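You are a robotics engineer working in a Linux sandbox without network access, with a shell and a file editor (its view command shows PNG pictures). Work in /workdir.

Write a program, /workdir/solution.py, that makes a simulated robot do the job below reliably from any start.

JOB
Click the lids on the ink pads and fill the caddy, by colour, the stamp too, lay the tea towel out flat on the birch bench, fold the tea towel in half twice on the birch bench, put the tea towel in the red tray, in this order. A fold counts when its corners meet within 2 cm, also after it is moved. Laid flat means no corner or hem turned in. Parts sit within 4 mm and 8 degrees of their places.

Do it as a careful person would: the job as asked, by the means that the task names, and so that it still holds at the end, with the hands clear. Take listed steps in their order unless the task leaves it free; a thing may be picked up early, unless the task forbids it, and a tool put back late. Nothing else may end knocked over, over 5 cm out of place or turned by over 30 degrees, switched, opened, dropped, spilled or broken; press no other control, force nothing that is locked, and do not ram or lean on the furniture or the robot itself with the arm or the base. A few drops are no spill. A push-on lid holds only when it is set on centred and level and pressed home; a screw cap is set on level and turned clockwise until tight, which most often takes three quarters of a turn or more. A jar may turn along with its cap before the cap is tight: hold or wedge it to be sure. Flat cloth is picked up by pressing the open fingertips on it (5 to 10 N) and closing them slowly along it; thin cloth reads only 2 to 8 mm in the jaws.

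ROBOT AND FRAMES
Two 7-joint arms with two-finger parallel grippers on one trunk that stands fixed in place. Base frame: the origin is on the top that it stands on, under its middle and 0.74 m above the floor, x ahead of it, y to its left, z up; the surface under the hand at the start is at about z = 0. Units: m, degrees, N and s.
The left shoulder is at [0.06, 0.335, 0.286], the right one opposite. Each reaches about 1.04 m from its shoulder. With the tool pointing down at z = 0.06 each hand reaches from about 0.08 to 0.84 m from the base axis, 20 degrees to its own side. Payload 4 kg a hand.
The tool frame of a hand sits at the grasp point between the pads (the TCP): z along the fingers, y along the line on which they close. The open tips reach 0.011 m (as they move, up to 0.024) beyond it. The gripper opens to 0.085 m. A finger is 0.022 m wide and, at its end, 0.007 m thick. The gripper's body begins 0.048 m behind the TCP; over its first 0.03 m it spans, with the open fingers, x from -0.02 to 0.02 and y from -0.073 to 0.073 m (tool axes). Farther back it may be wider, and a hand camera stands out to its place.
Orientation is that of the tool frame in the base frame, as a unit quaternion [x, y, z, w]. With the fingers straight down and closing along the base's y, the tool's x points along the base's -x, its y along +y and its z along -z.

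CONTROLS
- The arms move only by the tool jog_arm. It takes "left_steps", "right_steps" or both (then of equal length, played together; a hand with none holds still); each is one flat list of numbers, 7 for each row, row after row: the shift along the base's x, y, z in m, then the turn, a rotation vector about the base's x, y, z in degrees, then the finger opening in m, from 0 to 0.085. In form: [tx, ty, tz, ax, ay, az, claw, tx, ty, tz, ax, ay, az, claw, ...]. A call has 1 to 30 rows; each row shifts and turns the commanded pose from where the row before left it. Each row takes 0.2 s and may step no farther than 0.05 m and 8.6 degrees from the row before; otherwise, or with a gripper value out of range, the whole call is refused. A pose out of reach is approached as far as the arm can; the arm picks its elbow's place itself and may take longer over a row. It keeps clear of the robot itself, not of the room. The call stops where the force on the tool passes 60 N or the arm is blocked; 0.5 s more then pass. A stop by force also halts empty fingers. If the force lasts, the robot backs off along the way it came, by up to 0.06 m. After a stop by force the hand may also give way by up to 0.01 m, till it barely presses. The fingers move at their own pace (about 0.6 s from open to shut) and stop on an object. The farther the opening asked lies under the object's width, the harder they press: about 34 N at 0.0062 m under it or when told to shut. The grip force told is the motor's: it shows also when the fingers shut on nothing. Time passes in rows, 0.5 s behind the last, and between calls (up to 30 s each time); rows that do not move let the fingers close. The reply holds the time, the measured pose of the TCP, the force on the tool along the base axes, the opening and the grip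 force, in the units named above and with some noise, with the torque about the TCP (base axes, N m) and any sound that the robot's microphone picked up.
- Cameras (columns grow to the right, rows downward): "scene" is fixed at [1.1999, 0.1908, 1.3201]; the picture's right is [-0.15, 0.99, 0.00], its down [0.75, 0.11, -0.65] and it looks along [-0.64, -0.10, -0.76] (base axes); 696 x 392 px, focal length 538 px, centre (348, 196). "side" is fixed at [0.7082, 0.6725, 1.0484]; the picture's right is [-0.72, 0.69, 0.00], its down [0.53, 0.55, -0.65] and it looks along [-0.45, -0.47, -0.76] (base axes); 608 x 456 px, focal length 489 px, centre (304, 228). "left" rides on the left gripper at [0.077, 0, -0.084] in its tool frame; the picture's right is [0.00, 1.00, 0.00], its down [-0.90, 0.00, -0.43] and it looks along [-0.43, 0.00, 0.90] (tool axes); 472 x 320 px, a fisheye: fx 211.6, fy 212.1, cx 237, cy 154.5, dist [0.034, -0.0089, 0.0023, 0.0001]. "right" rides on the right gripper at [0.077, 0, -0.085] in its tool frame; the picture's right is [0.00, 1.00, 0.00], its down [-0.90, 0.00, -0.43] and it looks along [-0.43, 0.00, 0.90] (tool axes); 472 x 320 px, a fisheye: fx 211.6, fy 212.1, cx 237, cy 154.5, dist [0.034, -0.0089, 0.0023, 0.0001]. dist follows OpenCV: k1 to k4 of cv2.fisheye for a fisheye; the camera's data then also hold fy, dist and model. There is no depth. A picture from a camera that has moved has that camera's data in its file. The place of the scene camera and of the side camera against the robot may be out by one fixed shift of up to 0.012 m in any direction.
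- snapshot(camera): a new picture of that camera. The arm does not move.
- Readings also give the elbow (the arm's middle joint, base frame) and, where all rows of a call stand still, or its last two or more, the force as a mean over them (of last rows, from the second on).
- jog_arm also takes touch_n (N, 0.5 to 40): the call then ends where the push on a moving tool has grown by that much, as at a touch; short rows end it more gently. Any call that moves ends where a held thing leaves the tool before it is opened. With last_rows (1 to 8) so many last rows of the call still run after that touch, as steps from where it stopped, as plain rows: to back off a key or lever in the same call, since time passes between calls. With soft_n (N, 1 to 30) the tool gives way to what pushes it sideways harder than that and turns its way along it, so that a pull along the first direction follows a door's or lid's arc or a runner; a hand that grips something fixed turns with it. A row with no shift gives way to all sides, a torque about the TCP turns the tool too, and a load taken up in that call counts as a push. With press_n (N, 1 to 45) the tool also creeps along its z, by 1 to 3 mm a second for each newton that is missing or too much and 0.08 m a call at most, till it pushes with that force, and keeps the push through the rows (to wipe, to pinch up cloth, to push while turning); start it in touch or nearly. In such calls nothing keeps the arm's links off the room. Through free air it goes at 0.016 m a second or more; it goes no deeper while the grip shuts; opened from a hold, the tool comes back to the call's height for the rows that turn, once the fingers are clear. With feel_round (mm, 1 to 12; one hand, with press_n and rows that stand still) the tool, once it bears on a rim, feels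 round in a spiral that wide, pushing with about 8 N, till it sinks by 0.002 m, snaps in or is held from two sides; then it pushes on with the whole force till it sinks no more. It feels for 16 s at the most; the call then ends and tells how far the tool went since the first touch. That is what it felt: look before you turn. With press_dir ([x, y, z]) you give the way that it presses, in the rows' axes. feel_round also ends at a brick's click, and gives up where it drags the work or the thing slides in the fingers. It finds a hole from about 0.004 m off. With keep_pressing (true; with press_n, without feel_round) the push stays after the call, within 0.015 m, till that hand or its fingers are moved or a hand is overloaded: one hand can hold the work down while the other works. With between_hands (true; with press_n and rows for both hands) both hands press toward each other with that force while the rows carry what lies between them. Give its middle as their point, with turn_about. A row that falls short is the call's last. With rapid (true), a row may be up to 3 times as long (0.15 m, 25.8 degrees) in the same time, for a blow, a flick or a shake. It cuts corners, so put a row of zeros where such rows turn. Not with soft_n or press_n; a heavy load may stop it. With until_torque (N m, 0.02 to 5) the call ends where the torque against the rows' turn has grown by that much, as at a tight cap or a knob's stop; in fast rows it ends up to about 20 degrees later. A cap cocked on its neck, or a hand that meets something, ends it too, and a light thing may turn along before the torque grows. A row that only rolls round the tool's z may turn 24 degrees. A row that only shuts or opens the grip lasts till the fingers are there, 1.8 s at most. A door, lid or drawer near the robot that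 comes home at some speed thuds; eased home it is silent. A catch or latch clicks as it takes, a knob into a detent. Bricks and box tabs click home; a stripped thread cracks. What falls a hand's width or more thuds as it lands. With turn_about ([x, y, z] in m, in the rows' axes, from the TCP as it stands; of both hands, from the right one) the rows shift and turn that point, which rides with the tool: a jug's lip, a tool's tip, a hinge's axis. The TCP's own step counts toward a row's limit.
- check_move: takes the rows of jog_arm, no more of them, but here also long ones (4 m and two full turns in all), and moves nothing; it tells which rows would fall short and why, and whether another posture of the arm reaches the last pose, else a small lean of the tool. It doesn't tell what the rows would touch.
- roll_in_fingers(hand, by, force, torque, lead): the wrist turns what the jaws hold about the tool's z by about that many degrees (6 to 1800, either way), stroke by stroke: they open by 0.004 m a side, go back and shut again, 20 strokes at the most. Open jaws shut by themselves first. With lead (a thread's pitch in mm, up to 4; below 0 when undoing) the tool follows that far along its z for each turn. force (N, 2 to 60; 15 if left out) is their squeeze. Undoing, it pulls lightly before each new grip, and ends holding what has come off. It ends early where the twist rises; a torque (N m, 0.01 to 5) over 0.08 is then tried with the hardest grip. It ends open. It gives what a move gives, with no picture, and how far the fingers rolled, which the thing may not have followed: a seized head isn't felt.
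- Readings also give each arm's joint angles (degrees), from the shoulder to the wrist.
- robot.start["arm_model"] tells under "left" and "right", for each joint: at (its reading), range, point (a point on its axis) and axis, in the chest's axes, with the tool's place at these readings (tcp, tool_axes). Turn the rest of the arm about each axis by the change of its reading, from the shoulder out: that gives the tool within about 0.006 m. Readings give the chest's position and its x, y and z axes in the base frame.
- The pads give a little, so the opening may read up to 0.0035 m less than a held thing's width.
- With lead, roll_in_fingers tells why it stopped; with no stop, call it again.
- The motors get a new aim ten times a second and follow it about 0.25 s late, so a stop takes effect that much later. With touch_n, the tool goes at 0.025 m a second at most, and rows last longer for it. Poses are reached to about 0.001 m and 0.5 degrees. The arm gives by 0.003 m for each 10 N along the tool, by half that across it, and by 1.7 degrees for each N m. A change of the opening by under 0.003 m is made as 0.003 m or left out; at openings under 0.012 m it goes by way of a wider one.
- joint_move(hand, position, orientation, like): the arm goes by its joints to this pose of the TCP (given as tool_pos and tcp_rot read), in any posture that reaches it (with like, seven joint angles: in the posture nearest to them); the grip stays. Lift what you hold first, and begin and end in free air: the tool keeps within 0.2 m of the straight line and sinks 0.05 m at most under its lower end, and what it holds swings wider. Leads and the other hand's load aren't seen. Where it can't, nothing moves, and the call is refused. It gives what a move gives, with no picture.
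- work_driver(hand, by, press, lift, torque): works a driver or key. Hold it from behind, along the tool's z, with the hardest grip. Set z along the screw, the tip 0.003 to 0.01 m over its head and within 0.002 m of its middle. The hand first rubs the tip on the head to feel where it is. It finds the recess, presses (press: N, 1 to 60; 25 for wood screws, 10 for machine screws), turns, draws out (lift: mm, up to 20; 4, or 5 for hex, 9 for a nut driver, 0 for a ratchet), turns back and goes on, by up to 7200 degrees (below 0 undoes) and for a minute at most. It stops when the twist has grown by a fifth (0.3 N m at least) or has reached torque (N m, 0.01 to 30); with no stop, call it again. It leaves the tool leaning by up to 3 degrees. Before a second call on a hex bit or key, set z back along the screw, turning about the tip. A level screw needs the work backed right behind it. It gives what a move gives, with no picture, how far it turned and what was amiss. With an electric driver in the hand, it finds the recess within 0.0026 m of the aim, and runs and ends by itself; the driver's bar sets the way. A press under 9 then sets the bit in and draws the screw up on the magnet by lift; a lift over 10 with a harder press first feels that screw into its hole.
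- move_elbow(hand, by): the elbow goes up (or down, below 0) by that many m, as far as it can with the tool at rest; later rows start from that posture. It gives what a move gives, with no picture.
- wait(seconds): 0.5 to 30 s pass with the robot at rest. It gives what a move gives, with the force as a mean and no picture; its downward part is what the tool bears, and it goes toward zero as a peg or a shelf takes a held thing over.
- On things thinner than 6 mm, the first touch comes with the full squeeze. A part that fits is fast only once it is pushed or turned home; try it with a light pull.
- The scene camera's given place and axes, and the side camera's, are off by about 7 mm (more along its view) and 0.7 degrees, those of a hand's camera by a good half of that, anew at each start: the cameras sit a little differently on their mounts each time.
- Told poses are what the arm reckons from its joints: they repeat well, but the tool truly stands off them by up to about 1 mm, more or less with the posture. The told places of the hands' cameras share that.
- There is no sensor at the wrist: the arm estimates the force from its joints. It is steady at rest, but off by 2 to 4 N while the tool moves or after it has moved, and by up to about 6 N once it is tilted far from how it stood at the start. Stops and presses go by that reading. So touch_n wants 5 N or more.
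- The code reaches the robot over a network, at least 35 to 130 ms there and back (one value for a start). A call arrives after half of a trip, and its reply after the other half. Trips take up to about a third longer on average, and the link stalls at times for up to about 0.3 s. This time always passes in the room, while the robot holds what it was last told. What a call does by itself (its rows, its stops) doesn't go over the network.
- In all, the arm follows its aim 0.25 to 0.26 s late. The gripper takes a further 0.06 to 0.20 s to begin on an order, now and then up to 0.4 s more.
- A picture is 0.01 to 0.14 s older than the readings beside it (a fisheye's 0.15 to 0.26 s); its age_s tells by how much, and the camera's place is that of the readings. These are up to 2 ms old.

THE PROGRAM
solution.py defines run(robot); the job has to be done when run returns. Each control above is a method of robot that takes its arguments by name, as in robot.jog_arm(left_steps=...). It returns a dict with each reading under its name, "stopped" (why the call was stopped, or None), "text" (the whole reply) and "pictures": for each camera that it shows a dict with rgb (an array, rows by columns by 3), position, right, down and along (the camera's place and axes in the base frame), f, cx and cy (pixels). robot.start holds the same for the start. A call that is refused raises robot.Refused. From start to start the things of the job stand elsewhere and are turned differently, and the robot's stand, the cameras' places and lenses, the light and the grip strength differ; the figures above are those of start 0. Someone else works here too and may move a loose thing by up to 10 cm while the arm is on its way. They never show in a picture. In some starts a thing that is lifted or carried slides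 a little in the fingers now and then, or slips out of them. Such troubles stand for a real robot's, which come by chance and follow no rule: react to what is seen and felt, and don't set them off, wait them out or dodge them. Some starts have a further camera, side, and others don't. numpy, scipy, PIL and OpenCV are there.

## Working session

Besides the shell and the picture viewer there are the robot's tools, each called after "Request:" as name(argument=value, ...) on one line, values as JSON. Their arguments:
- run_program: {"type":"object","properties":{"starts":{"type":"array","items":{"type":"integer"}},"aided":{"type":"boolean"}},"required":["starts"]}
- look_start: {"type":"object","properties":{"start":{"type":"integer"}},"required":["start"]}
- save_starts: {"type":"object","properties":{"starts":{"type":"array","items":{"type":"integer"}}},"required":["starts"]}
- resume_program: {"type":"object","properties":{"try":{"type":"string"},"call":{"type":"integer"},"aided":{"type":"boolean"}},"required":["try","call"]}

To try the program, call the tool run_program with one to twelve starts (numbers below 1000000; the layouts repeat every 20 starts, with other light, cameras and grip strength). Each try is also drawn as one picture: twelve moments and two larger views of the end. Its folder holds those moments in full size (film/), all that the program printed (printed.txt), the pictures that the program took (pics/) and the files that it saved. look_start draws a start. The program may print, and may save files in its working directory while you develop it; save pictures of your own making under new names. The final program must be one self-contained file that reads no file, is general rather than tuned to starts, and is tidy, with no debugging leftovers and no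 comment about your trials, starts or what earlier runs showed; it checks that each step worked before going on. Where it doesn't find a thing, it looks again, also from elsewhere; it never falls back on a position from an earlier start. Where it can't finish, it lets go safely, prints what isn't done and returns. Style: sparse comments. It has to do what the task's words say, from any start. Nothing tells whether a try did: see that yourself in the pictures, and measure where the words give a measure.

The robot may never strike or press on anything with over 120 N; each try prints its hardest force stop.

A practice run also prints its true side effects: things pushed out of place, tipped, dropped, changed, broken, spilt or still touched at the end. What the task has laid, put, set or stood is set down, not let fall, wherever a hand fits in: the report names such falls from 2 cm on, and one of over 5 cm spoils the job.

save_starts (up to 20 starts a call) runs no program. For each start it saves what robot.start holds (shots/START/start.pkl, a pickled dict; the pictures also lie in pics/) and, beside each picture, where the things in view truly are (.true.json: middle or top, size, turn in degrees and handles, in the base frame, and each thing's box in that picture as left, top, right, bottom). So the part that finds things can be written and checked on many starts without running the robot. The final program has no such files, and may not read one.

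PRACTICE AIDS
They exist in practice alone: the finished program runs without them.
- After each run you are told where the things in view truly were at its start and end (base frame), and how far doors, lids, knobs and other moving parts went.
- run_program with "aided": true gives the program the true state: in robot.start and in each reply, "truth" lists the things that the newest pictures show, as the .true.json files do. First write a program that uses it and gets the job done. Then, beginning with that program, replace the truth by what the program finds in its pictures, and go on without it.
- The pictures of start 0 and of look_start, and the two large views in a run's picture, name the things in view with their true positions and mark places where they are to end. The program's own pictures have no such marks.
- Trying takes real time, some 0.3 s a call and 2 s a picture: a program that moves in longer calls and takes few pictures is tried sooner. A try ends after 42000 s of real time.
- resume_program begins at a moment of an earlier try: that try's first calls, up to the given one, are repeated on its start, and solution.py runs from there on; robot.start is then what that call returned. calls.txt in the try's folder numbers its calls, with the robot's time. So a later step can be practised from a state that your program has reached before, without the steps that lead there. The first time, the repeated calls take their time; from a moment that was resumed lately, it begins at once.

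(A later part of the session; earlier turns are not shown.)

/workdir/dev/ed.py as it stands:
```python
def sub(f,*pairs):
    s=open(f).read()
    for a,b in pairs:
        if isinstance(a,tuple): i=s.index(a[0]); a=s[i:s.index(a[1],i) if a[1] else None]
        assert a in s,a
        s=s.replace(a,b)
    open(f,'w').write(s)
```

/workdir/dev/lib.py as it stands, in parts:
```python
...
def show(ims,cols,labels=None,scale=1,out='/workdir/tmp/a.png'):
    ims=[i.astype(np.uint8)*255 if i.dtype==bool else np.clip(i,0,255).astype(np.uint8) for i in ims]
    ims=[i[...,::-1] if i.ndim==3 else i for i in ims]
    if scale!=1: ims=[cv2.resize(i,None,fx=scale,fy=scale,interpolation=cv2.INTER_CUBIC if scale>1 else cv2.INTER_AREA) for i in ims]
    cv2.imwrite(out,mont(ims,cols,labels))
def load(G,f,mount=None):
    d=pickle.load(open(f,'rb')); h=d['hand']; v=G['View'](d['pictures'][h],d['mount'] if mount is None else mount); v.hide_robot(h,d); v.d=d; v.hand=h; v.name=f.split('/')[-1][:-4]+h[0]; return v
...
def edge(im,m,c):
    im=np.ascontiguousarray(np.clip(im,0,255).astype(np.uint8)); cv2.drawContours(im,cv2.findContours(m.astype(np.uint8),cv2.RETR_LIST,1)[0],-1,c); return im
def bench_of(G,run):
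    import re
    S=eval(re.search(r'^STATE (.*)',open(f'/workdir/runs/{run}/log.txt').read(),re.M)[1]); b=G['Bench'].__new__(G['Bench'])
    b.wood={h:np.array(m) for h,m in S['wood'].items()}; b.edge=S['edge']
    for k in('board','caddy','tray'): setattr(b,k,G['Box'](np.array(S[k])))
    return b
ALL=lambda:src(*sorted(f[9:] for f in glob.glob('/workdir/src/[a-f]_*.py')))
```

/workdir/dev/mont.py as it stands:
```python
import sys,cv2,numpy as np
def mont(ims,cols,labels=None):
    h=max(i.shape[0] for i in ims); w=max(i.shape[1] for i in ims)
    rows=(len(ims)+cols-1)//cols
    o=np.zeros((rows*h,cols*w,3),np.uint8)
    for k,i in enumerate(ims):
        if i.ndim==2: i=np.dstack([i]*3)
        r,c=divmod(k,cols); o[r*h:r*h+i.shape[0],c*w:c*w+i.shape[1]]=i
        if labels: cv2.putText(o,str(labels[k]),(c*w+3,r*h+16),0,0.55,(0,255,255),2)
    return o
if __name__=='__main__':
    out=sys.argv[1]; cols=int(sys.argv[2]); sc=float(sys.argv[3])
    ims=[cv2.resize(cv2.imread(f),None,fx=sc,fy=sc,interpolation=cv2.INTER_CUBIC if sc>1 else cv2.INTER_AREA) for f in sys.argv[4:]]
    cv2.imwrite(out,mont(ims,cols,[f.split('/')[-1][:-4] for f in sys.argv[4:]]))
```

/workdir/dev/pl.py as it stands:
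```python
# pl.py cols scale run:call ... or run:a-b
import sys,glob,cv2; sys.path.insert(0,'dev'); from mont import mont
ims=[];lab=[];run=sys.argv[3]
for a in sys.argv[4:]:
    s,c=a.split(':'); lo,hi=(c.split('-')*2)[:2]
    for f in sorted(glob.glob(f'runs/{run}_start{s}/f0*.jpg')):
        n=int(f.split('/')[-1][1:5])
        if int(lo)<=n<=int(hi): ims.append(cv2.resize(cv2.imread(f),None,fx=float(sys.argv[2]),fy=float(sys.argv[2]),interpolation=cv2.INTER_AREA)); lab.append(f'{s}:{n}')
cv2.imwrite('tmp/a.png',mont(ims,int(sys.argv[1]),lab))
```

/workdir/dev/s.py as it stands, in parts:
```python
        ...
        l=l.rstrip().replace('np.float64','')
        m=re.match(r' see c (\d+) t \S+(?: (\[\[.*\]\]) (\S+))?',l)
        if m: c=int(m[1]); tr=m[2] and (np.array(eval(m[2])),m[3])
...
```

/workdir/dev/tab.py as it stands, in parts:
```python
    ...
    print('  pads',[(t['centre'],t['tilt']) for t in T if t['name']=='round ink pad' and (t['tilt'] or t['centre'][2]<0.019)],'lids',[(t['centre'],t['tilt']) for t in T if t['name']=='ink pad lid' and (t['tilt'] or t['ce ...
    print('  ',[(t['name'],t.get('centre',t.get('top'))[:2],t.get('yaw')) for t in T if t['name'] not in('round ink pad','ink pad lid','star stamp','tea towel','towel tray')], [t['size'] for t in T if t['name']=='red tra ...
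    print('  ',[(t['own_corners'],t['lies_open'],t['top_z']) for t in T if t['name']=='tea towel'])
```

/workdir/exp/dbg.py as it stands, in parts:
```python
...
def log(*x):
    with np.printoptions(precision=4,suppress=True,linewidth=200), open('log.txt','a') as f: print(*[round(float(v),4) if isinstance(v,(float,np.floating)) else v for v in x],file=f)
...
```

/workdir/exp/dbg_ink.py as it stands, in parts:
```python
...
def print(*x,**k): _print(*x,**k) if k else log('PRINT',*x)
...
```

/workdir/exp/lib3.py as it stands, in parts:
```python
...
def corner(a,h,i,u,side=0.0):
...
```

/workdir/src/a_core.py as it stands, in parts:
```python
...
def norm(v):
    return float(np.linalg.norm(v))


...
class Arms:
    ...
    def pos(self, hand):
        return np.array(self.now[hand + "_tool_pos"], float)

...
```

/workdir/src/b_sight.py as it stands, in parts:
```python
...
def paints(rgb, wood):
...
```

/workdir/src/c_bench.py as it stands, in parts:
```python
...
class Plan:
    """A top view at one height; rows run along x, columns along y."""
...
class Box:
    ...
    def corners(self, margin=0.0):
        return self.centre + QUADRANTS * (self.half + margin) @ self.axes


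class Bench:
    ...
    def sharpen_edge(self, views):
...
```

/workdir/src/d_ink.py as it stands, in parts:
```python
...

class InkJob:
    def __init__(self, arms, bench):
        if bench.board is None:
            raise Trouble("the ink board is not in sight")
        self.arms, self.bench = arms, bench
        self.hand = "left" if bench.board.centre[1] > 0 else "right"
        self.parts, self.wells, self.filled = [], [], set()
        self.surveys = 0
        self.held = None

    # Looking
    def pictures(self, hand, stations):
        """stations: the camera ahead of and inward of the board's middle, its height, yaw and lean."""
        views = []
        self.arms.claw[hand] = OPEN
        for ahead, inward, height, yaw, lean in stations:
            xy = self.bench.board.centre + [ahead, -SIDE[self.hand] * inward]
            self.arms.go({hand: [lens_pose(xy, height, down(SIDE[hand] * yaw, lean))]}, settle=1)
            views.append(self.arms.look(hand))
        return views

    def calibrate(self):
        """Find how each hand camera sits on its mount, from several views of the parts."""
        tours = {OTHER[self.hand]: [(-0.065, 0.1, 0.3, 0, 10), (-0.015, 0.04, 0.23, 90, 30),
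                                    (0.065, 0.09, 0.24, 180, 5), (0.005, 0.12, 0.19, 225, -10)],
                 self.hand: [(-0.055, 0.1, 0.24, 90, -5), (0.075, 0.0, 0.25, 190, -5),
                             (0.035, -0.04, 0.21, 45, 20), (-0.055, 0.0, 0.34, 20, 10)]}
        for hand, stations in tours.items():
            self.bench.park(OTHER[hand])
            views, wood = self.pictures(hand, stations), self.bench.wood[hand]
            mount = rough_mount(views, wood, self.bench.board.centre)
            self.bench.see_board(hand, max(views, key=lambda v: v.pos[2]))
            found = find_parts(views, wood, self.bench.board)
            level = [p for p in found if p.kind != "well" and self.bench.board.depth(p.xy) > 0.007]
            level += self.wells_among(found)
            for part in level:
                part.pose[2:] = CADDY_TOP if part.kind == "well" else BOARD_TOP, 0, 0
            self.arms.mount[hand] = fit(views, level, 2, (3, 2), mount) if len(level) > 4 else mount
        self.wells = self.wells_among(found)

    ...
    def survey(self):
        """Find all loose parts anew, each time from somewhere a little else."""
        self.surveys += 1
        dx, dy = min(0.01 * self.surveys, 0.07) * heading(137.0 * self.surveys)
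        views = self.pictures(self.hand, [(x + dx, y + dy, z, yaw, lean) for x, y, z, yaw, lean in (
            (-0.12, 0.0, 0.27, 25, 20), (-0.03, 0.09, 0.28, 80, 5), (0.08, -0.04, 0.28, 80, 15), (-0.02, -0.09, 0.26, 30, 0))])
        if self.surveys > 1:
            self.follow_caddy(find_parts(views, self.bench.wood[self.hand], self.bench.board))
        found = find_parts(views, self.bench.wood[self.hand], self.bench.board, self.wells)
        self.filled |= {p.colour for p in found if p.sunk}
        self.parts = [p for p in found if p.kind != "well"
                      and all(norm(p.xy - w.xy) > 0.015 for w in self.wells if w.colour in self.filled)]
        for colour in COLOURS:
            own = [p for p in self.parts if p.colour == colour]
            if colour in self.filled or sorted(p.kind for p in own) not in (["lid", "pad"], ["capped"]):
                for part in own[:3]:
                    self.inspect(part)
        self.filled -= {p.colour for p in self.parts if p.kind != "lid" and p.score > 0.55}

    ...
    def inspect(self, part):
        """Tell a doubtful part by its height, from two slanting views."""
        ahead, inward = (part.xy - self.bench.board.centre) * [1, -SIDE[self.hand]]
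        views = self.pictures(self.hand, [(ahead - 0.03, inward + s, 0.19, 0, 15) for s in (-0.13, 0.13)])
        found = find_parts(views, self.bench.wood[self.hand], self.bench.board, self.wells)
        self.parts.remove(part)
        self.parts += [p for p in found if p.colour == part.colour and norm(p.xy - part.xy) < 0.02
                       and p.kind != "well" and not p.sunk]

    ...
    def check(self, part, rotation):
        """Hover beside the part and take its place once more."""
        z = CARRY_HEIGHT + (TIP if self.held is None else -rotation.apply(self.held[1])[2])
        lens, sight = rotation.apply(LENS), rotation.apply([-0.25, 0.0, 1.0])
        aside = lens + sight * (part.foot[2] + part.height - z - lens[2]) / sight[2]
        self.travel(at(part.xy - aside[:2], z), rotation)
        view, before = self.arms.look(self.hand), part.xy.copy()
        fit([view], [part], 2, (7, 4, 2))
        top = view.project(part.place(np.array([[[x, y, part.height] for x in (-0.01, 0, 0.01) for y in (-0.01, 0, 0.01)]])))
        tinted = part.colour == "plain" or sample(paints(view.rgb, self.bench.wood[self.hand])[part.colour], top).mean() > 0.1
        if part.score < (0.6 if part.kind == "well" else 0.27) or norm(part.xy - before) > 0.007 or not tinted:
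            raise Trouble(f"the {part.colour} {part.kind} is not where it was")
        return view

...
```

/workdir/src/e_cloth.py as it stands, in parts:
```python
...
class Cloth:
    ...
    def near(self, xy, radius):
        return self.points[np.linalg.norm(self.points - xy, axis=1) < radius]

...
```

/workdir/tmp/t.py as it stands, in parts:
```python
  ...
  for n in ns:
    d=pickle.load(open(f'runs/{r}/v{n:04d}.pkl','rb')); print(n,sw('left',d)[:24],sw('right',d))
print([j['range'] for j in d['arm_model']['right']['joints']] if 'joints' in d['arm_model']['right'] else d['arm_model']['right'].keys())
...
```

```bash
cd /workdir && python3 - <<'E'
import sys; sys.path.insert(0,'dev')
from ed import sub
sub('src/d_ink.py',('''

class InkJob:''','''
# The camera ahead of and inward of the board's middle, its height, yaw and lean.
STATIONS = [(-0.12, 0.0, 0.27, 25, 20), (-0.03, 0.09, 0.28, 80, 5), (0.08, -0.04, 0.28, 80, 15), (-0.02, -0.09, 0.26, 30, 0)]


class InkJob:'''),
('''        """stations: the camera ahead of and inward of the board's middle, its height, yaw and lean."""\n''',''),
('''(0.065, 0.09, 0.24, 180, 5), (0.005, 0.12, 0.19, 225, -10)],''','''(0.065, 0.09, 0.24, 180, 5), (0.005, 0.12, 0.21, 225, -10), (0.0, 0.22, 0.28, 180, 20)],'''),
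('(0.035, -0.04, 0.21, 45, 20), (-0.055, 0.0, 0.34, 20, 10)]}','(0.035, -0.04, 0.22, 45, 20), (-0.055, 0.0, 0.34, 20, 10), *STATIONS[::-1]]}'),
('''for x, y, z, yaw, lean in (
            (-0.12, 0.0, 0.27, 25, 20), (-0.03, 0.09, 0.28, 80, 5), (0.08, -0.04, 0.28, 80, 15), (-0.02, -0.09, 0.26, 30, 0))])''','for x, y, z, yaw, lean in STATIONS])'),
('(ahead - 0.03, inward + s, 0.19, 0, 15) for s in (-0.13, 0.13)','(ahead - 0.03, inward + s, 0.225, 0, 15) for s in (-0.14, 0.16)'),
('''        if part.score < (0.6 if part.kind == "well" else 0.27) or norm(part.xy - before) > 0.007 or not tinted:''',
'''        if part.score < (0.27 if tinted and part.kind != "well" else 0.55) or norm(part.xy - before) > 0.007:'''))
E
grep -h -B3 "PRINT Trying again: the \(blue lid\|plain stamp\|fingers did\)" runs/053_*/log.txt runs/049_*/log.txt | cut -c1-220
```

```text
   miss 96 right [-2.0, 1.0, -4.0] [ 1.8 -1.7 -1.7]
   miss 97 right [-1.0, 0.0, -5.0] [ 0.2 -0.1  1.9]
 check blue lid 0.82 [('lid', [0.5, 0.2], [0.006, 0.022], 0)]
PRINT Trying again: the blue lid is not in the fingers.
--
INSPECT orange pad [('pad', 0.61)]
SURVEY 254 436.2 p.stamp:0.56 o.pad:0.61 rbg
 check plain stamp 0.61 [('lid', [0.1, 0.6], [0.006, 0.022], 0)]
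PRINT Trying again: the plain stamp is not in the fingers.
--
  lower [-0.   0.5  5.8] [-0.5  0.6 -1.2] 0.0356
SURVEY 65 109.1 b.pad:0.75 b.lid:0.74 r.pad:0.74 p.stamp:0.73 g.lid:0.71 r.lid:0.71 o.lid:0.69 o.pad:0.64 g.pad:0.63 
 check red lid 0.71 [('lid', [-0.2, -0.2], [0.006, 0.022], 0)]
PRINT Trying again: the fingers did not get round the red lid.
--
  hold 0.65 [0.4 0.9] [('pad', [13.6, 2.8], [0.012, 0.041], 0)]
  lower [ 0.6  0.3 -0.2] [ 0.3 -0.5  2.9] 0.0363
 check plain stamp 0.05 []
PRINT Trying again: the plain stamp is not where it was.
--
 check plain stamp 0.82 [('amp', [-0.6, -0.4], [0.006, 0.056], 0)]
 check plain well 0.91 []
  hold 0.64 [-0.7  3.1] [('pad', [6.7, -3.7], [0.012, 0.041], 0)]
PRINT Trying again: the plain stamp slid in the fingers.
```

```bash
cd /workdir && cat > dev/corners.py <<'E'
# corners.py RUN...: true corner offsets after fold 1, fold 2 and in the tray
import sys,glob,re,pickle,numpy as np
def rel(P,o): return ' '.join('(%d,%d,z%d)'%(*(P[k,:2]-P[:,:2].mean(0)).round(),P[k,2]) for k in o)+' max %d'%np.linalg.norm(P[:,None]-P,axis=-1).max()
for r in sys.argv[1:]:
  for d in sorted(glob.glob(f'runs/{r}_start*' if len(r)==3 else f'runs/{r}')):
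    last=None;o=range(4);P=None
    for l in open(d+'/log.txt'):
        m=re.match(r' see c (\d+) t \S+(?: (\[\[.*\]\]) (\S+))?',l)
        if m: c=int(m[1]); P=m[2] and np.array(eval(m[2]))
        elif l.startswith('  SIDES') and P is not None:
            s=re.sub(r' +',' ',l[8:].strip())
            if np.ptp(P[:,0])>200:
                far=sorted(np.argsort(P[:,0])[2:],key=lambda k:P[k,2]); near=sorted(np.argsort(P[:,0])[:2],key=lambda k:P[k,2])
                o=[near[0],near[1],far[1],far[0]]
                print(d[5:],c,'F1 near top-low',(P[near[1]]-P[near[0]]).tolist(),'far',(P[far[1]]-P[far[0]]).tolist(),s)
            else: print('    ',c,'F2',rel(P,o),s)
        elif l.startswith('tray c'): ct=int(l.split()[2])
        elif l.startswith('TRAY'):
            f=[f for f in sorted(glob.glob(d+'/v*.pkl')) if int(f[-8:-4])>ct][0]
            t=[t for t in pickle.load(open(f,'rb')).get('truth',[]) if t['name']=='tea towel']
            if t: print('    ',f[-8:-4],'TR',rel(np.array(t[0]['own_corners'])*1000,o),' '.join(x[:5] for x in re.findall(r'-?\d+\.\d*',l.replace('float64',''))))
E
python3 dev/corners.py 047 048 049 053
```

```text
047_start4 302 F1 near top-low [-2, 3, 1] far [-7, 3, 1] [ 7.4 -0.7 -8.4 -1.2] 3.5 1.0
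     328 F2 (1,1,z4) (0,4,z3) (-2,-2,z9) (2,-3,z5) max 8 [-0.6 2.3 0.2 2.4] 2.6 1.027
     0346 TR (2,2,z8) (2,5,z8) (-5,-2,z12) (0,-5,z9) max 10 219.0 173.4 0.145 0.012
047_start7 530 F1 near top-low [11, 5, 16] far [16, 22, 0] [ 9.8 5.2 -2.9 -7.3] 4.7 0.996
053_start20 347 F1 near top-low [-2, 1, 4] far [-5, 5, 13] [ 3.6 10. -6.7 4.2] 3.8 1.018
     367 F2 (3,0,z3) (0,8,z1) (-1,-4,z21) (-1,-4,z7) max 22 [ 3. -0.4 -1.5 10.8] 6.1 1.032
     0387 TR (5,1,z6) (3,8,z5) (-6,-4,z25) (-1,-6,z13) max 25 221.0 175.7 0.119 0.023
053_start24 575 F1 near top-low [4, 5, 6] far [3, 7, 2] [ 5.2 8. -6.5 -3.7] 2.1 1.018
053_start24 707 F1 near top-low [3, 10, 7] far [2, 5, 1] [ 3.2 11. -4.9 -2.7] 2.4 1.014
053_start27 617 F1 near top-low [7, 0, 21] far [1, 4, 2] [ 4.6 5. -1.7 -2.2] 4.0 1.016
     641 F2 (-1,0,z16) (-1,6,z1) (1,-2,z17) (2,-4,z15) max 18 [4.3 1.1 3.9 2.5] 4.1 1.043
     0669 TR (1,2,z19) (4,6,z5) (-3,-4,z20) (-1,-6,z18) max 19 219.8 172.9 0.117 0.016
053_start30 539 F1 near top-low [0, 9, 6] far [2, -4, 1] [ 3.3 5.7 -5. -1.1] 2.8 1.002
     559 F2 (2,-1,z2) (0,6,z1) (0,-5,z11) (-4,-1,z8) max 14 [-1.3 -5.4 2.3 2.1] 1.8 1.017
     0579 TR (10,-4,z5) (-17,14,z5) (6,-7,z15) (0,-4,z15) max 32 215.6 173.9 0.138 0.008
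053_start31 374 F1 near top-low [9, 2, 16] far [1, 3, 1] [ 2.6 6.9 -4.5 -4.2] 4.7 0.998
     395 F2 (3,1,z1) (0,6,z1) (-1,-4,z14) (-1,-3,z6) max 16 [ 2.5 -3.4 1.5 1.4] 2.3 1.022
     0417 TR (4,3,z8) (2,6,z5) (-4,-5,z15) (-3,-4,z11) max 16 218.9 174.0 0.111 0.018
053_start33 361 F1 near top-low [0, 3, 6] far [-1, 2, 7] [ 6.1 9.5 -3.5 -2.1] 4.0 1.019
     386 F2 (0,1,z3) (-2,1,z1) (0,-1,z15) (2,-1,z6) max 14 [ 2.5 3.1 -1.2 2.9] 2.9 1.034
     0406 TR (2,2,z6) (0,4,z5) (-2,-3,z18) (0,-2,z9) max 14 219. 172.5 0.132 0.022
053_start36 436 F1 near top-low [9, -1, 15] far [3, 7, 1] [ 4.9 11.3 -4.8 -2.5] 4.6 1.015
053_start36 528 F1 near top-low [7, 5, 10] far [21, 20, 0] [ 7.2 9. -3.7 -3.2] 2.1 1.013
     557 F2 (3,6,z7) (-3,10,z1) (7,-2,z18) (-8,-15,z5) max 25 [12.9 3.4 10.2 3.9] 12.7 1.089
053_start38 364 F1 near top-low [4, 11, 7] far [2, 5, 4] [ 5.7 6.1 -3.7 -2.4] 2.6 1.015
     388 F2 (1,-3,z3) (-4,6,z1) (1,-1,z10) (2,-3,z5) max 12 [5.6 1. 0.1 3.8] 4.2 1.048
     0413 TR (2,0,z9) (-2,8,z5) (-2,-3,z16) (2,-4,z10) max 15 222. 174. 0.122 0.020
053_start39 649 F1 near top-low [-5, -4, 5] far [-5, 8, 4] [ 7.2 5.3 -6.3 -0.2] 5.7 1.015
     668 F2 (2,2,z8) (2,3,z1) (-4,-1,z13) (1,-4,z9) max 14 [ 0. -3.2 0.6 2.1] 3.2 1.025
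     0688 TR (3,2,z12) (4,6,z5) (-6,-2,z17) (-1,-6,z12) max 17 221.5 174.1 0.126 0.011
```

```bash
cd /workdir && cat > tmp/t5.py <<'E'
import sys; sys.path.insert(0,'dev')
from lib import *
G=ALL(); globals().update({k:v for k,v in G.items() if k[0]!='_'})
ims=[];lab=[]
for run,c in (('047_start4',346),('053_start20',387),('053_start27',669),('053_start30',579),('053_start31',417),('053_start33',406),('053_start38',413),('053_start39',688)):
    b=bench_of(G,run); v=load(G,f'runs/{run}/v{c:04d}.pkl')
    plan=Plan(v,b.tray.centre,0.17,0.01,0.001)
    red=paints(plan.rgb,b.wood['left'])['tray']
    im=edge(plan.rgb,red,(0,255,255))
    for t in v.d['truth']:
        if t['name']=='tea towel':
            for p in t['own_corners']: cv2.circle(im,tuple(np.int32((np.array(p[:2])-plan.origin)/plan.step)[::-1].tolist()),2,(0,0,255))
    ims.append(im); lab.append(run[9:])
show(ims,4,lab)
E
python3 tmp/t5.py
```

```text
(no output)
```

View /workdir/tmp/a.png

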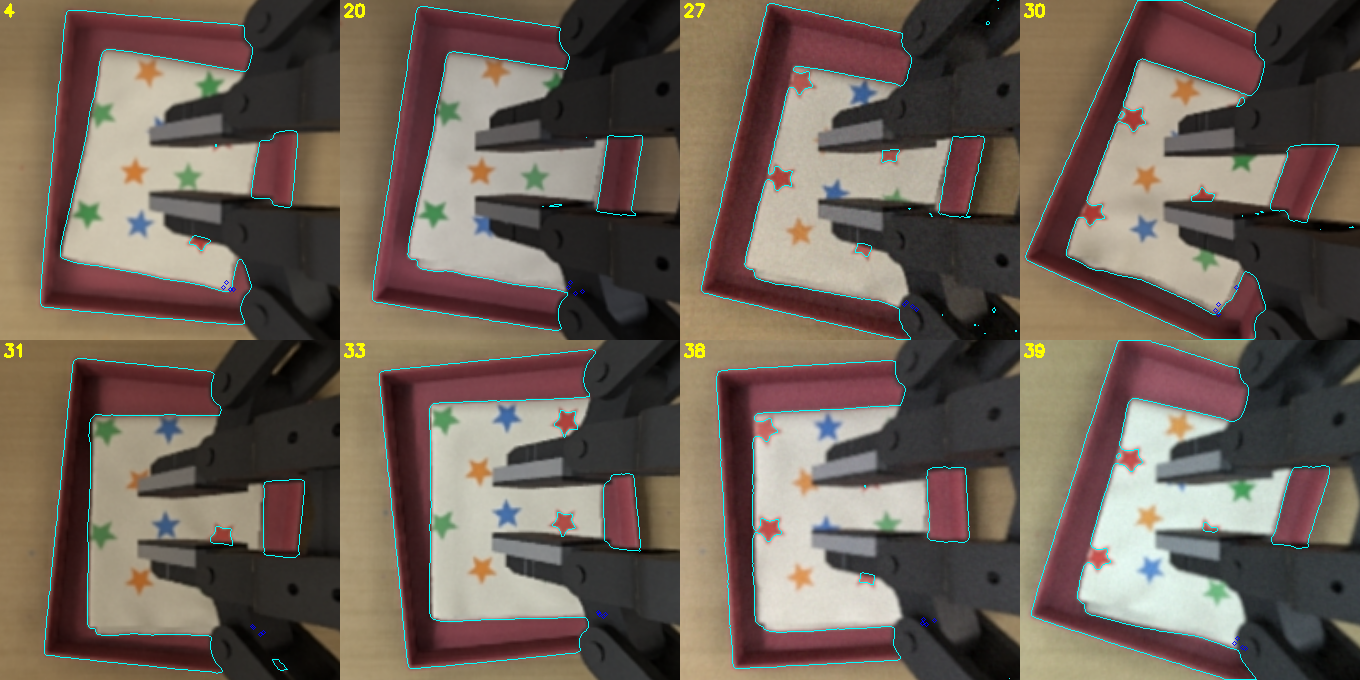

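```bash
cd /workdir && for r in 047_start4 053_start{20,24,27,30,31,33,36,38,39}; do echo -n "$r: "; grep -E "^\[\(|^  LOWER|^tray c|SIDES" runs/$r/log.txt | sed -E 's/^\[\(([0-9.]+), array\(\[([^]]*)\].*\), \(([0-9.]+), array.*/g(\1 \3)/; s/^  LOWER.*/LOW/; s/^  SIDES.*/F/; s/^tray c ([0-9]+) t [0-9.]+/T/' | tr '\n' ' '; echo; done; python3 - <<'E'
import glob,cv2,sys; sys.path.insert(0,'dev'); from mont import mont
fs=sorted(glob.glob('runs/053*/f*_tray.jpg')); cv2.imwrite('tmp/a.png',mont([cv2.imread(f) for f in fs[:6]],3,[f[14:16] for f in fs[:6]]))
E
```

```text
047_start4: F [(array([ 0.5535, -0.0239]), array([ 0.553 , -0.0275,  0.005 ])), (array([ 0.5535, -0.147 ]), array([ 0.5538, -0.1444,  0.0039]))] g(0.0029 0.0029) LOW LOW F [(array([0.5535, 0.0296]), array([0.5527, 0.0261, 0.0068])), (array([ 0.5535, -0.1021]), array([ 0.5547, -0.1004,  0.0051]))] g(0.0044 0.0044) T [[455, 342, 77], [457, 339, 79], [458, 334, 79], [455, 337, 79]] 0.24 0.079 
053_start20: g(0.0016 0.0016) F g(0.0027 0.0043) LOW F g(0.0041 0.0041) T [[385, 423, 78], [387, 416, 77], [386, 413, 74], [388, 416, 81]] 0.24 0.081 
053_start24: g(0.0099 0.0084) g(0.0015 0.0025) g(0.0025 0.0037) g(0.0019 0.0031) g(0.0012 0.0015) F g(0.0028 0.004) LOW LOW LOW g(0.0019 0.0015) F 
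053_start27: g(0.004 0.002) g(0.0043 0.0023) g(0.0036 0.0016) g(0.004 0.002) g(0.002 0.0016) g(0.0016 0.0032) F g(0.0036 0.0036) LOW F g(0.0043 0.0049) T [[461, 473, 80], [460, 477, 79], [463, 468, 82], [462, 467, 79]] 0.23 0.082 
053_start30: g(0.0019 0.0016) g(0.0016 0.0029) g(0.0032 0.0016) F g(0.0038 0.0026) LOW F g(0.0038 0.0045) T [[426, 366, 76], [425, 371, 78], [408, 393, 55], [426, 370, 77]] 0.22 0.078 
053_start31: F g(0.0048 0.0048) LOW F g(0.0064 0.004) T [[435, 442, 78], [433, 444, 75], [435, 447, 79], [433, 452, 78]] 0.23 0.079 
053_start33: g(0.0023 0.0016) g(0.0016 0.0016) F g(0.0023 0.0043) LOW LOW F g(0.0052 0.0056) T [[458, 435, 83], [458, 435, 81], [455, 439, 80], [455, 438, 77]] 0.23 0.083 
053_start36: g(0.002 0.002) F F g(0.0032 0.0032) LOW LOW F 
053_start38: g(0.0017 0.002) F g(0.0023 0.0023) LOW F g(0.0043 0.005) T [[422, 446, 77], [416, 456, 77], [423, 446, 81], [422, 446, 78]] 0.23 0.081 
053_start39: g(0.002 0.0031) g(0.0012 0.002) g(0.002 0.0016) F g(0.0027 0.0023) LOW F g(0.0051 0.0047) T [[439, 376, 80], [438, 379, 81], [441, 382, 81], [440, 382, 81]] 0.22 0.081 
```

View /workdir/tmp/a.png

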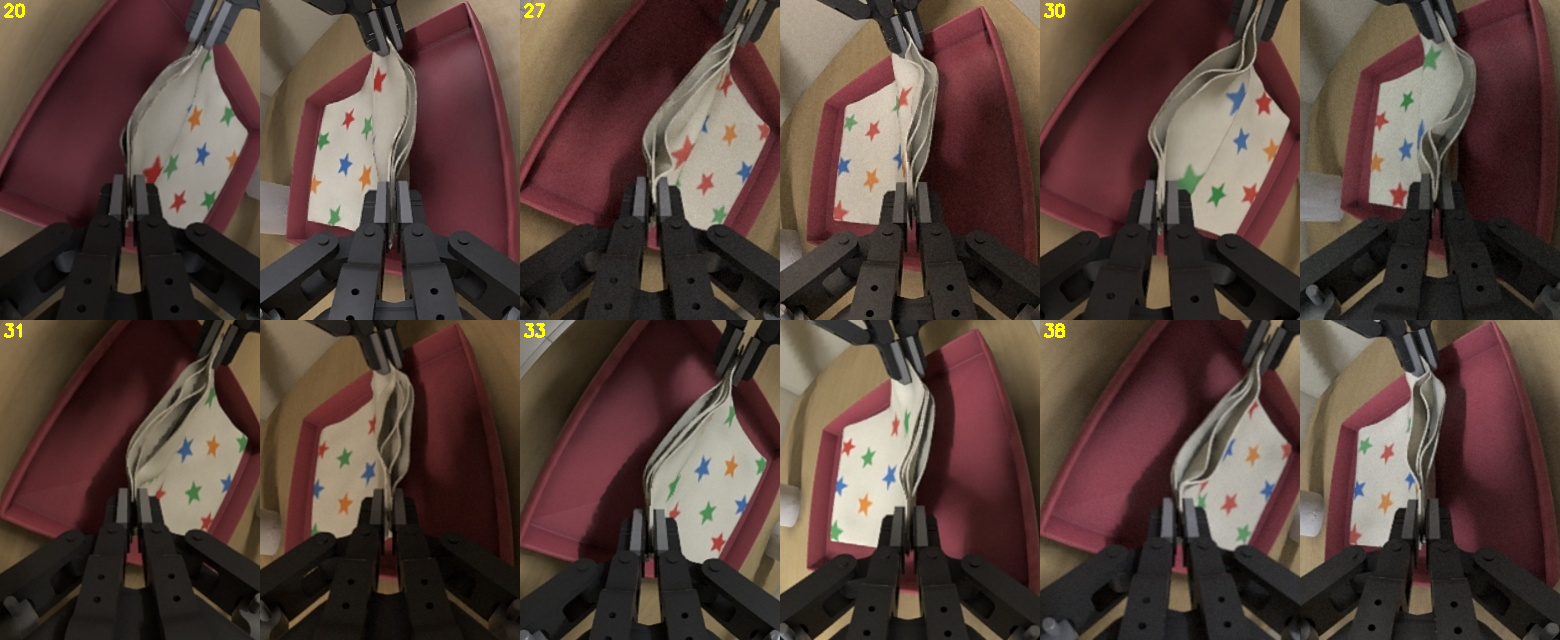

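```bash
cd /workdir && cat > tmp/t6.py <<'E'
import sys,re; sys.path.insert(0,'dev')
from lib import *
for d in ['runs/047_start4']+sorted(glob.glob('runs/053*')):
    for l in open(d+'/log.txt'):
        if l.startswith(' see c'): c=int(l.split()[2])
        if l.startswith('tray c'): c=int(l.split()[2])
        if l.startswith(('tray c','  LOWER')):
            p=pickle.load(open(f'{d}/v{c:04d}.pkl','rb')); t=[t for t in p['truth'] if t['name']=='tea towel']
            print(d[5:],c,l[:7],p['left_finger_gap'],p['right_finger_gap'],p['left_grasp_force'],t and (np.array(t[0]['own_corners'])*1000).round().astype(int).tolist())
E
python3 tmp/t6.py; python3 dev/pl.py 3 1 053 24:575-586 30:539-562
```

```text
047_start4 318   LOWER 0.0029 0.0023 29.8 [[457, 50, 5], [457, 46, 5], [282, 16, 149], [281, 19, 146]]
047_start4 322   LOWER 0.0029 0.0023 30.6 [[444, 51, 5], [444, 48, 6], [281, 16, 151], [280, 19, 148]]
047_start4 342 tray c  0.0044 0.0039 30.6 [[455, 342, 77], [457, 339, 79], [458, 334, 79], [455, 337, 79]]
053_start20 361   LOWER 0.0024 0.0024 39.5 [[448, 73, 1], [451, 66, 3], [279, 69, 139], [279, 80, 141]]
053_start20 383 tray c  0.0041 0.0041 39.6 [[385, 423, 78], [387, 416, 77], [386, 413, 74], [388, 416, 81]]
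053_start24 590   LOWER 0.0028 0.0028 3.2 [[510, -149, 1], [436, 68, 1], [285, 28, 125], [335, -134, 14]]
053_start24 594   LOWER 0.0028 0.0028 3.5 [[502, -150, 1], [432, 62, 1], [286, 29, 125], [332, -128, 11]]
053_start24 598   LOWER 0.0028 0.0028 3.7 [[499, -149, 1], [427, 65, 1], [285, 30, 126], [316, -140, 9]]
053_start27 632   LOWER 0.0023 0.0032 35.0 [[462, 93, 18], [464, 98, 1], [280, 74, 151], [280, 68, 149]]
053_start27 663 tray c  0.0043 0.0049 34.7 [[461, 473, 80], [460, 477, 79], [463, 468, 82], [462, 467, 79]]
053_start30 553   LOWER 0.0029 0.0026 7.8 [[281, 54, 144], [281, 61, 144], [462, 57, 1], [462, 49, 3]]
053_start30 575 tray c  0.0035 0.0038 39.1 [[426, 366, 76], [425, 371, 78], [408, 393, 55], [426, 370, 77]]
053_start31 389   LOWER 0.0023 0.0023 30.6 [[279, 69, 147], [279, 67, 143], [458, 81, 1], [454, 86, 1]]
053_start31 413 tray c  0.004 0.004 31.0 [[435, 442, 78], [433, 444, 75], [435, 447, 79], [433, 452, 78]]
053_start33 376   LOWER 0.0023 0.0023 36.0 [[279, 75, 152], [279, 71, 151], [436, 93, 2], [435, 93, 1]]
053_start33 380   LOWER 0.0023 0.0023 35.5 [[278, 75, 154], [279, 71, 152], [436, 97, 2], [435, 97, 1]]
053_start33 402 tray c  0.0049 0.0049 8.1 [[458, 435, 83], [458, 435, 81], [455, 439, 80], [455, 438, 77]]
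053_start36 543   LOWER 0.0032 0.0032 10.1 [[454, 71, 8], [447, 75, 1], [278, 75, 147], [276, 58, 126]]
053_start36 548   LOWER 0.0032 0.0032 10.2 [[466, 71, 8], [460, 75, 1], [280, 74, 151], [278, 57, 129]]
053_start38 379   LOWER 0.0023 0.0023 38.0 [[462, 91, 5], [456, 100, 1], [280, 72, 153], [280, 68, 148]]
053_start38 407 tray c  0.004 0.0043 37.8 [[422, 446, 77], [416, 456, 77], [423, 446, 81], [422, 446, 78]]
053_start39 662   LOWER 0.0023 0.0023 36.8 [[280, 55, 140], [280, 65, 137], [463, 58, 1], [460, 55, 13]]
053_start39 684 tray c  0.0051 0.0043 7.0 [[439, 376, 80], [438, 379, 81], [441, 382, 81], [440, 382, 81]]
```

View /workdir/tmp/a.png

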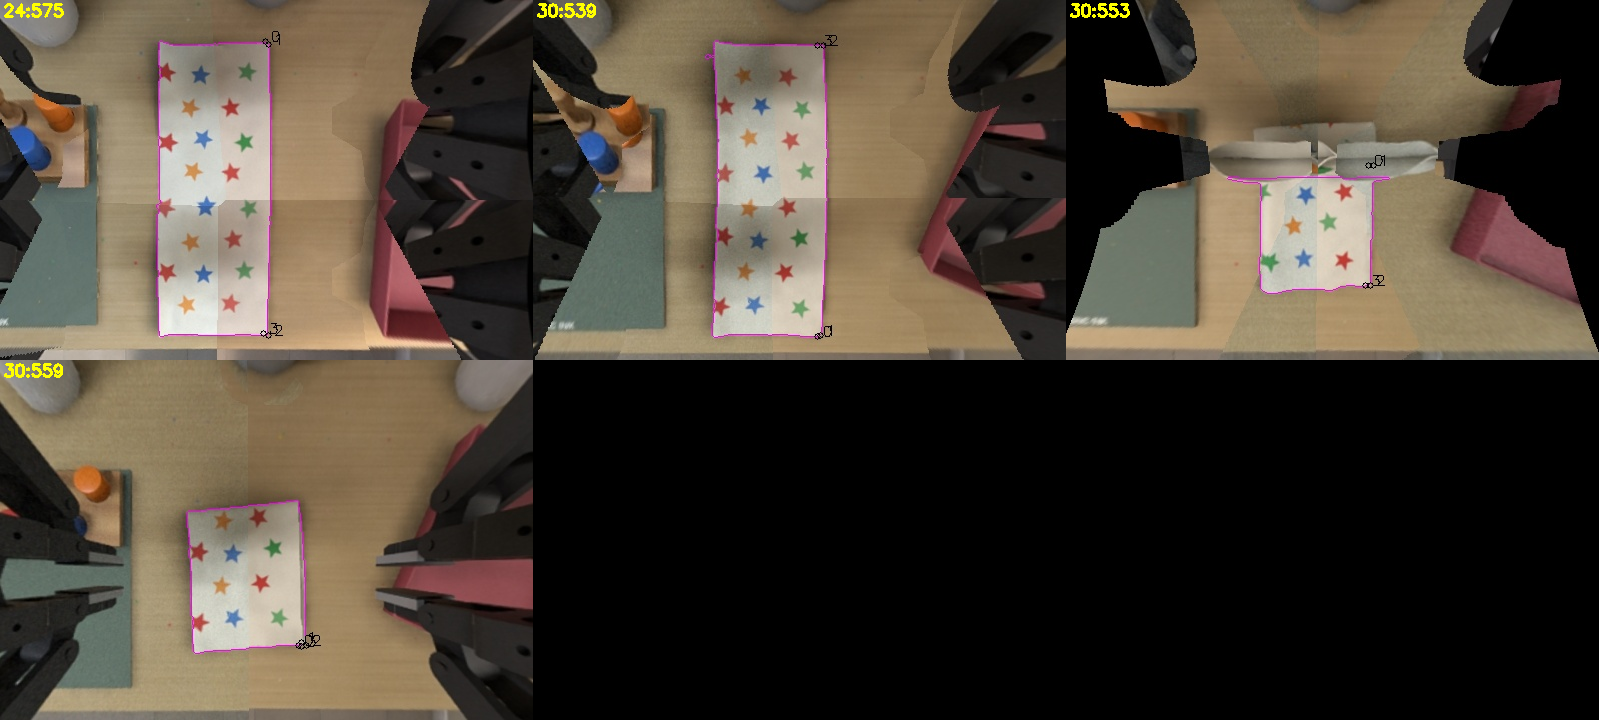

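```bash
cd /workdir && cat > tmp/t7.py <<'E'
import sys,re; sys.path.insert(0,'dev')
from lib import *
for d in sorted(glob.glob('runs/053*')):
    out=[];last=None
    for f in sorted(glob.glob(d+'/v*.pkl')):
        if int(f[-8:-4])<230: continue
        p=pickle.load(open(f,'rb'))
        s=[(h[0],p[h+'_finger_gap'],round(p[h+'_grasp_force'])) for h in('left','right') if 0.0005<p[h+'_finger_gap']<0.014]
        if s and s!=last: out.append(f[-7:-4]+':'+','.join('%s%.1f/%d'%(h,g*1000,F) for h,g,F in s))
        last=s
    print(d[5:],' '.join(out))
print(pickle.load(open('runs/053_start24/v0590.pkl','rb'))['text'])
E
python3 tmp/t7.py
```

```text
053_start20 247:r2.7/17 261:l1.6/40 274:l1.6/40,r3.2/7 281:r3.2/8 360:l2.4/40,r2.4/40 382:l4.1/40,r4.1/39
053_start24 242:l4.0/8 257:r2.8/6 271:l3.1/30 285:r4.7/30 303:l3.7/30 318:r11.2/30 330:l1.9/30,r11.2/30 338:r11.2/29 489:l2.5/30 502:l2.5/29,r1.5/30 509:r1.5/30 589:l2.8/3,r2.8/6 593:l2.8/4,r2.8/5 621:r3.7/6 632:l2.5/25,r3.7/6 639:l2.5/25
053_start25 
053_start27 236:l2.0/16 250:r3.2/35 265:l2.9/4 267:l2.9/3 279:l2.9/4,r3.2/12 287:l2.9/4 440:l3.2/11 472:r3.2/35 487:l4.3/35 502:r3.2/14 514:l2.3/7,r3.2/14 522:r3.2/14 631:l2.3/35,r3.2/5 662:l4.3/35,r4.9/7
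053_start30 251:l2.9/39 266:r3.2/6 280:l3.5/38 294:r3.2/25 309:l1.9/15 322:l1.9/15,r2.9/7 329:l1.9/16 419:l2.9/4 434:r3.2/8 449:l1.6/9 461:l1.6/9,r3.5/38 470:r3.5/39 552:l2.9/8,r2.6/39 574:l3.5/39,r3.8/39
053_start31 257:l2.0/31 271:r5.2/31 285:l3.6/31 300:r5.2/4 316:l3.2/31 329:l2.9/31,r2.3/14 337:r2.3/13 388:l2.3/31,r2.3/31 412:l4.0/31,r4.0/31
053_start33 248:r3.6/36 259:l3.2/14,r3.2/36 266:r3.2/35 375:l2.3/36,r2.3/36 401:l4.9/8,r4.9/6
053_start36 291:l2.7/39 306:r3.2/6 320:l2.5/38 334:r3.2/39 349:l1.5/39 361:l1.5/40,r2.0/39 369:l1.5/39 456:r3.2/8 470:l2.0/35 482:l2.0/35,r1.3/38 489:r1.3/38 542:l3.2/10,r3.2/6 579:r3.5/39 601:r2.7/39 617:l1.5/39 631:r3.2/39 646:l2.5/39 662:r3.5/8 676:l2.0/40 690:l2.0/39,r3.2/8 698:l2.0/38
053_start38 277:r5.0/6 288:l2.0/38,r5.0/5 295:l2.0/38 378:l2.3/38,r2.3/38 406:l4.0/38,r4.3/12
053_start39 245:l2.0/36 259:r2.7/37 274:l3.5/5 276:l3.5/6 290:r1.2/36 303:l2.3/37,r1.2/36 310:r1.2/36 342:l2.7/37 353:l2.7/37,r2.3/37 361:r2.3/37 434:r2.3/37 448:l2.3/37,r2.3/37 456:l2.3/37 516:l2.3/37 531:r4.3/9 545:l2.0/37 559:r2.3/37 561:r2.3/36 575:l3.1/4,r2.3/37 583:r2.3/37 661:l2.3/37,r2.3/36 683:l5.1/7,r4.3/37
taken
```

```bash
cd /workdir && sed -n 573,592p runs/053_start24/calls.txt | tr '\n' ';'; grep -E "^EDGE" runs/053_start24/log.txt; cat > tmp/t8.py <<'E'
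import sys,re; sys.path.insert(0,'dev')
from lib import *
G=ALL(); run='053_start24'; b=bench_of(G,run); b.edge=0.564
V=[load(G,f) for f in sorted(glob.glob(f'runs/{run}/v*.pkl')) if 569<int(f[-8:-4])<=575]
c=G['Cloth'](b,V); print([c.corner(q) for q in G['QUADRANTS']])
E
python3 tmp/t8.py; grep -n -A8 "see c 575" runs/053_start24/log.txt | cut -c1-260
```

```text
573 1172.9 s jog_arm;574 1173.0 s snapshot;575 1173.1 s snapshot;576 1179.4 s jog_arm;577 1180.4 s move_elbow;578 1184.6 s jog_arm;579 1185.8 s jog_arm;580 1186.9 s move_elbow;581 1192.4 s jog_arm;582 1194.8 s jog_arm;583 1196.2 s jog_arm;584 1198.7 s jog_arm;585 1206.5 s jog_arm;586 1209.5 s jog_arm;587 1213.8 s jog_arm;588 1218.7 s jog_arm;589 1218.8 s snapshot;590 1218.9 s snapshot;591 1224.4 s jog_arm;592 1229.0 s jog_arm;EDGE 0.5637 tray [0.3709 0.2779] [0.1395 0.1132]
EDGE 0.5687 tray [0.3704 0.2777] [0.1394 0.1135]
EDGE 0.5632 tray [0.3712 0.2786] [0.1397 0.1138]
[(array([ 0.541 , -0.0001]), 0.0006494894078106195), (array([ 0.5417, -0.1608]), -0.0008008668421421665), (array([ 0.1012, -0.1612]), -0.0027588013238937802), (array([0.1021, 0.0025]), 0.002046188747762474)]
186: see c 575 t 1172.9 [[101, -2, 1], [105, 3, 7], [542, 2, 3], [539, -5, 1]] 0.53 0.015
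187-SHAPE area 0.509 [442. 171.] [([540.0, -0.0], 0), ([542.0, -161.0], -1), ([101.0, -161.0], -3), ([102.0, 3.0], 2)]
188-  shape [438. 441. 161. 163.] 2.1 0.509
189-  shape [438. 441. 161. 163.] 2.1 0.509
190-  SIDES [ 5.2  8.  -6.5 -3.7] 2.1 1.018
191-  shape [438. 441. 161. 163.] 2.1 0.509
192- elbow 577 l 0.02 [0.28 0.09 0.56] [0.29 0.11 0.56] 1.0
193- elbow 580 l 0.02 [0.3  0.12 0.56] [0.31 0.13 0.56] 1.1
194-[(0.0028, array([ 0.581 , -0.0241,  0.007 ]), array([ 1.5, -1.8, -0.5])), (0.004, array([ 0.581, -0.137,  0.008]), array([2.1, 2.5, 4.6]))]
```

```bash
cd /workdir && cat > tmp/t9.py <<'E'
import sys,re; sys.path.insert(0,'dev')
from lib import *
G=ALL(); globals().update({k:v for k,v in G.items() if k[0]!='_'})
ims=[];lab=[]
for d in sorted(glob.glob('runs/053*'))+sorted(glob.glob('runs/049*')):
    try: b=bench_of(G,d[5:])
    except: continue
    e0=b.edge; out=[]
    for f in sorted(glob.glob(d+'/v*.pkl')):
        if int(f[-8:-4])<200: continue
        p=pickle.load(open(f,'rb')); q=p['pictures'][p['hand']]['position']
        if abs(q[2]-0.3)<0.004 and q[0]>0.47 and p['left_finger_gap']>0.08 and p['right_finger_gap']>0.08:
            v=load(G,f); b.edge=e0; b.sharpen_edge([v]); out.append('%s %.1f'%(v.name[2:],b.edge*1000))
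            if abs(b.edge-0.564)>0.0025: ims.append(Plan(v,(0.564,v.pos[1]),(0.03,0.25),step=0.001).rgb); lab.append(d[-2:]+v.name)
    print(d[5:],round(e0,4),' '.join(out))
show(ims,2,lab,1.5)
E
python3 tmp/t9.py
```

```text
053_start20 0.57 232l 563.5 233r 563.0
053_start24 0.562 226l 564.0 227r 563.5 473l 568.0 474r 570.0 605l 563.5 606r 563.0
053_start25 0.566 
053_start27 0.566 221l 562.5 222r 563.0 421l 562.5 422r 563.0 457l 562.0 458r 563.0
053_start30 0.56 235l 562.5 236r 563.5 402l 563.0 403r 563.5
053_start31 0.554 240l 562.0 241r 564.0
053_start33 0.572 233l 560.0 234r 563.5
053_start36 0.558 276l 564.0 277r 561.5 440l 564.0 441r 561.5 564l 564.0 565r 561.5
053_start38 0.564 260l 563.0 261r 564.5
053_start39 0.564 229l 563.0 230r 563.0 326l 563.0 327r 563.5 417l 564.0 418r 565.0 501l 562.5 502r 562.5
049_start22 0.57 
049_start23 0.56 
049_start26 0.568 
049_start28 0.57 
049_start29 0.568 
049_start32 0.562 
049_start35 0.566 
```

View /workdir/tmp/a.png

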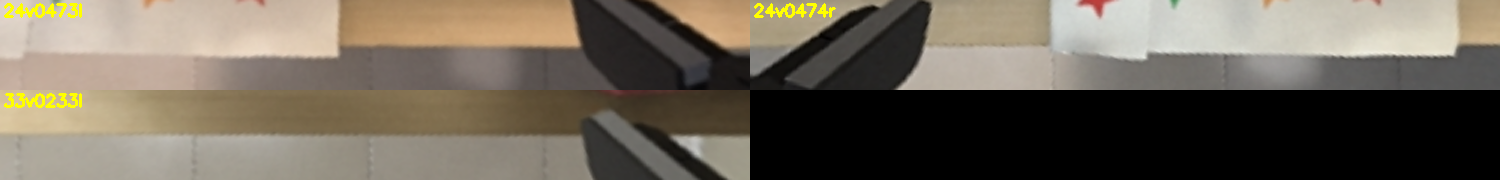

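```bash
cd /workdir && grep -B3 "hidden" runs/053_start39/log.txt runs/053_start30/log.txt | grep " see c" | cut -c1-150; python3 - <<'E'
import re,subprocess
a=[]
for s in (39,30):
    c=None
    for l in open(f'runs/053_start{s}/log.txt'):
        if l.startswith(' see c'): c=l.split()[2]
        if l.startswith('PRINT') and 'hidden' in l: a.append(f'{s}:{c}')
subprocess.run(['python3','dev/pl.py','2','1.2','053']+a)
E
```

```text
runs/053_start39/log.txt- see c 322 t 603.7 [[502, 202, 6], [539, -130, 9], [114, -171, 1], [86, 151, 11]] 0.96 0.019
runs/053_start39/log.txt- see c 403 t 784.5 [[95, 107, 7], [102, -129, 1], [536, -160, 1], [528, 109, 7]] 0.85 0.017
runs/053_start39/log.txt- see c 413 t 805.0 [[132, 86, 5], [141, -146, 2], [570, -194, 1], [563, 78, 1]] 0.84 0.017
runs/053_start39/log.txt- see c 497 t 989.4 [[100, -198, 8], [116, 131, 8], [546, 121, 1], [533, -209, 5]] 0.98 0.009
runs/053_start30/log.txt- see c 398 t 752.7 [[134, -209, 2], [89, 103, 9], [516, 121, 1], [509, -202, 1]] 0.91 0.021
```

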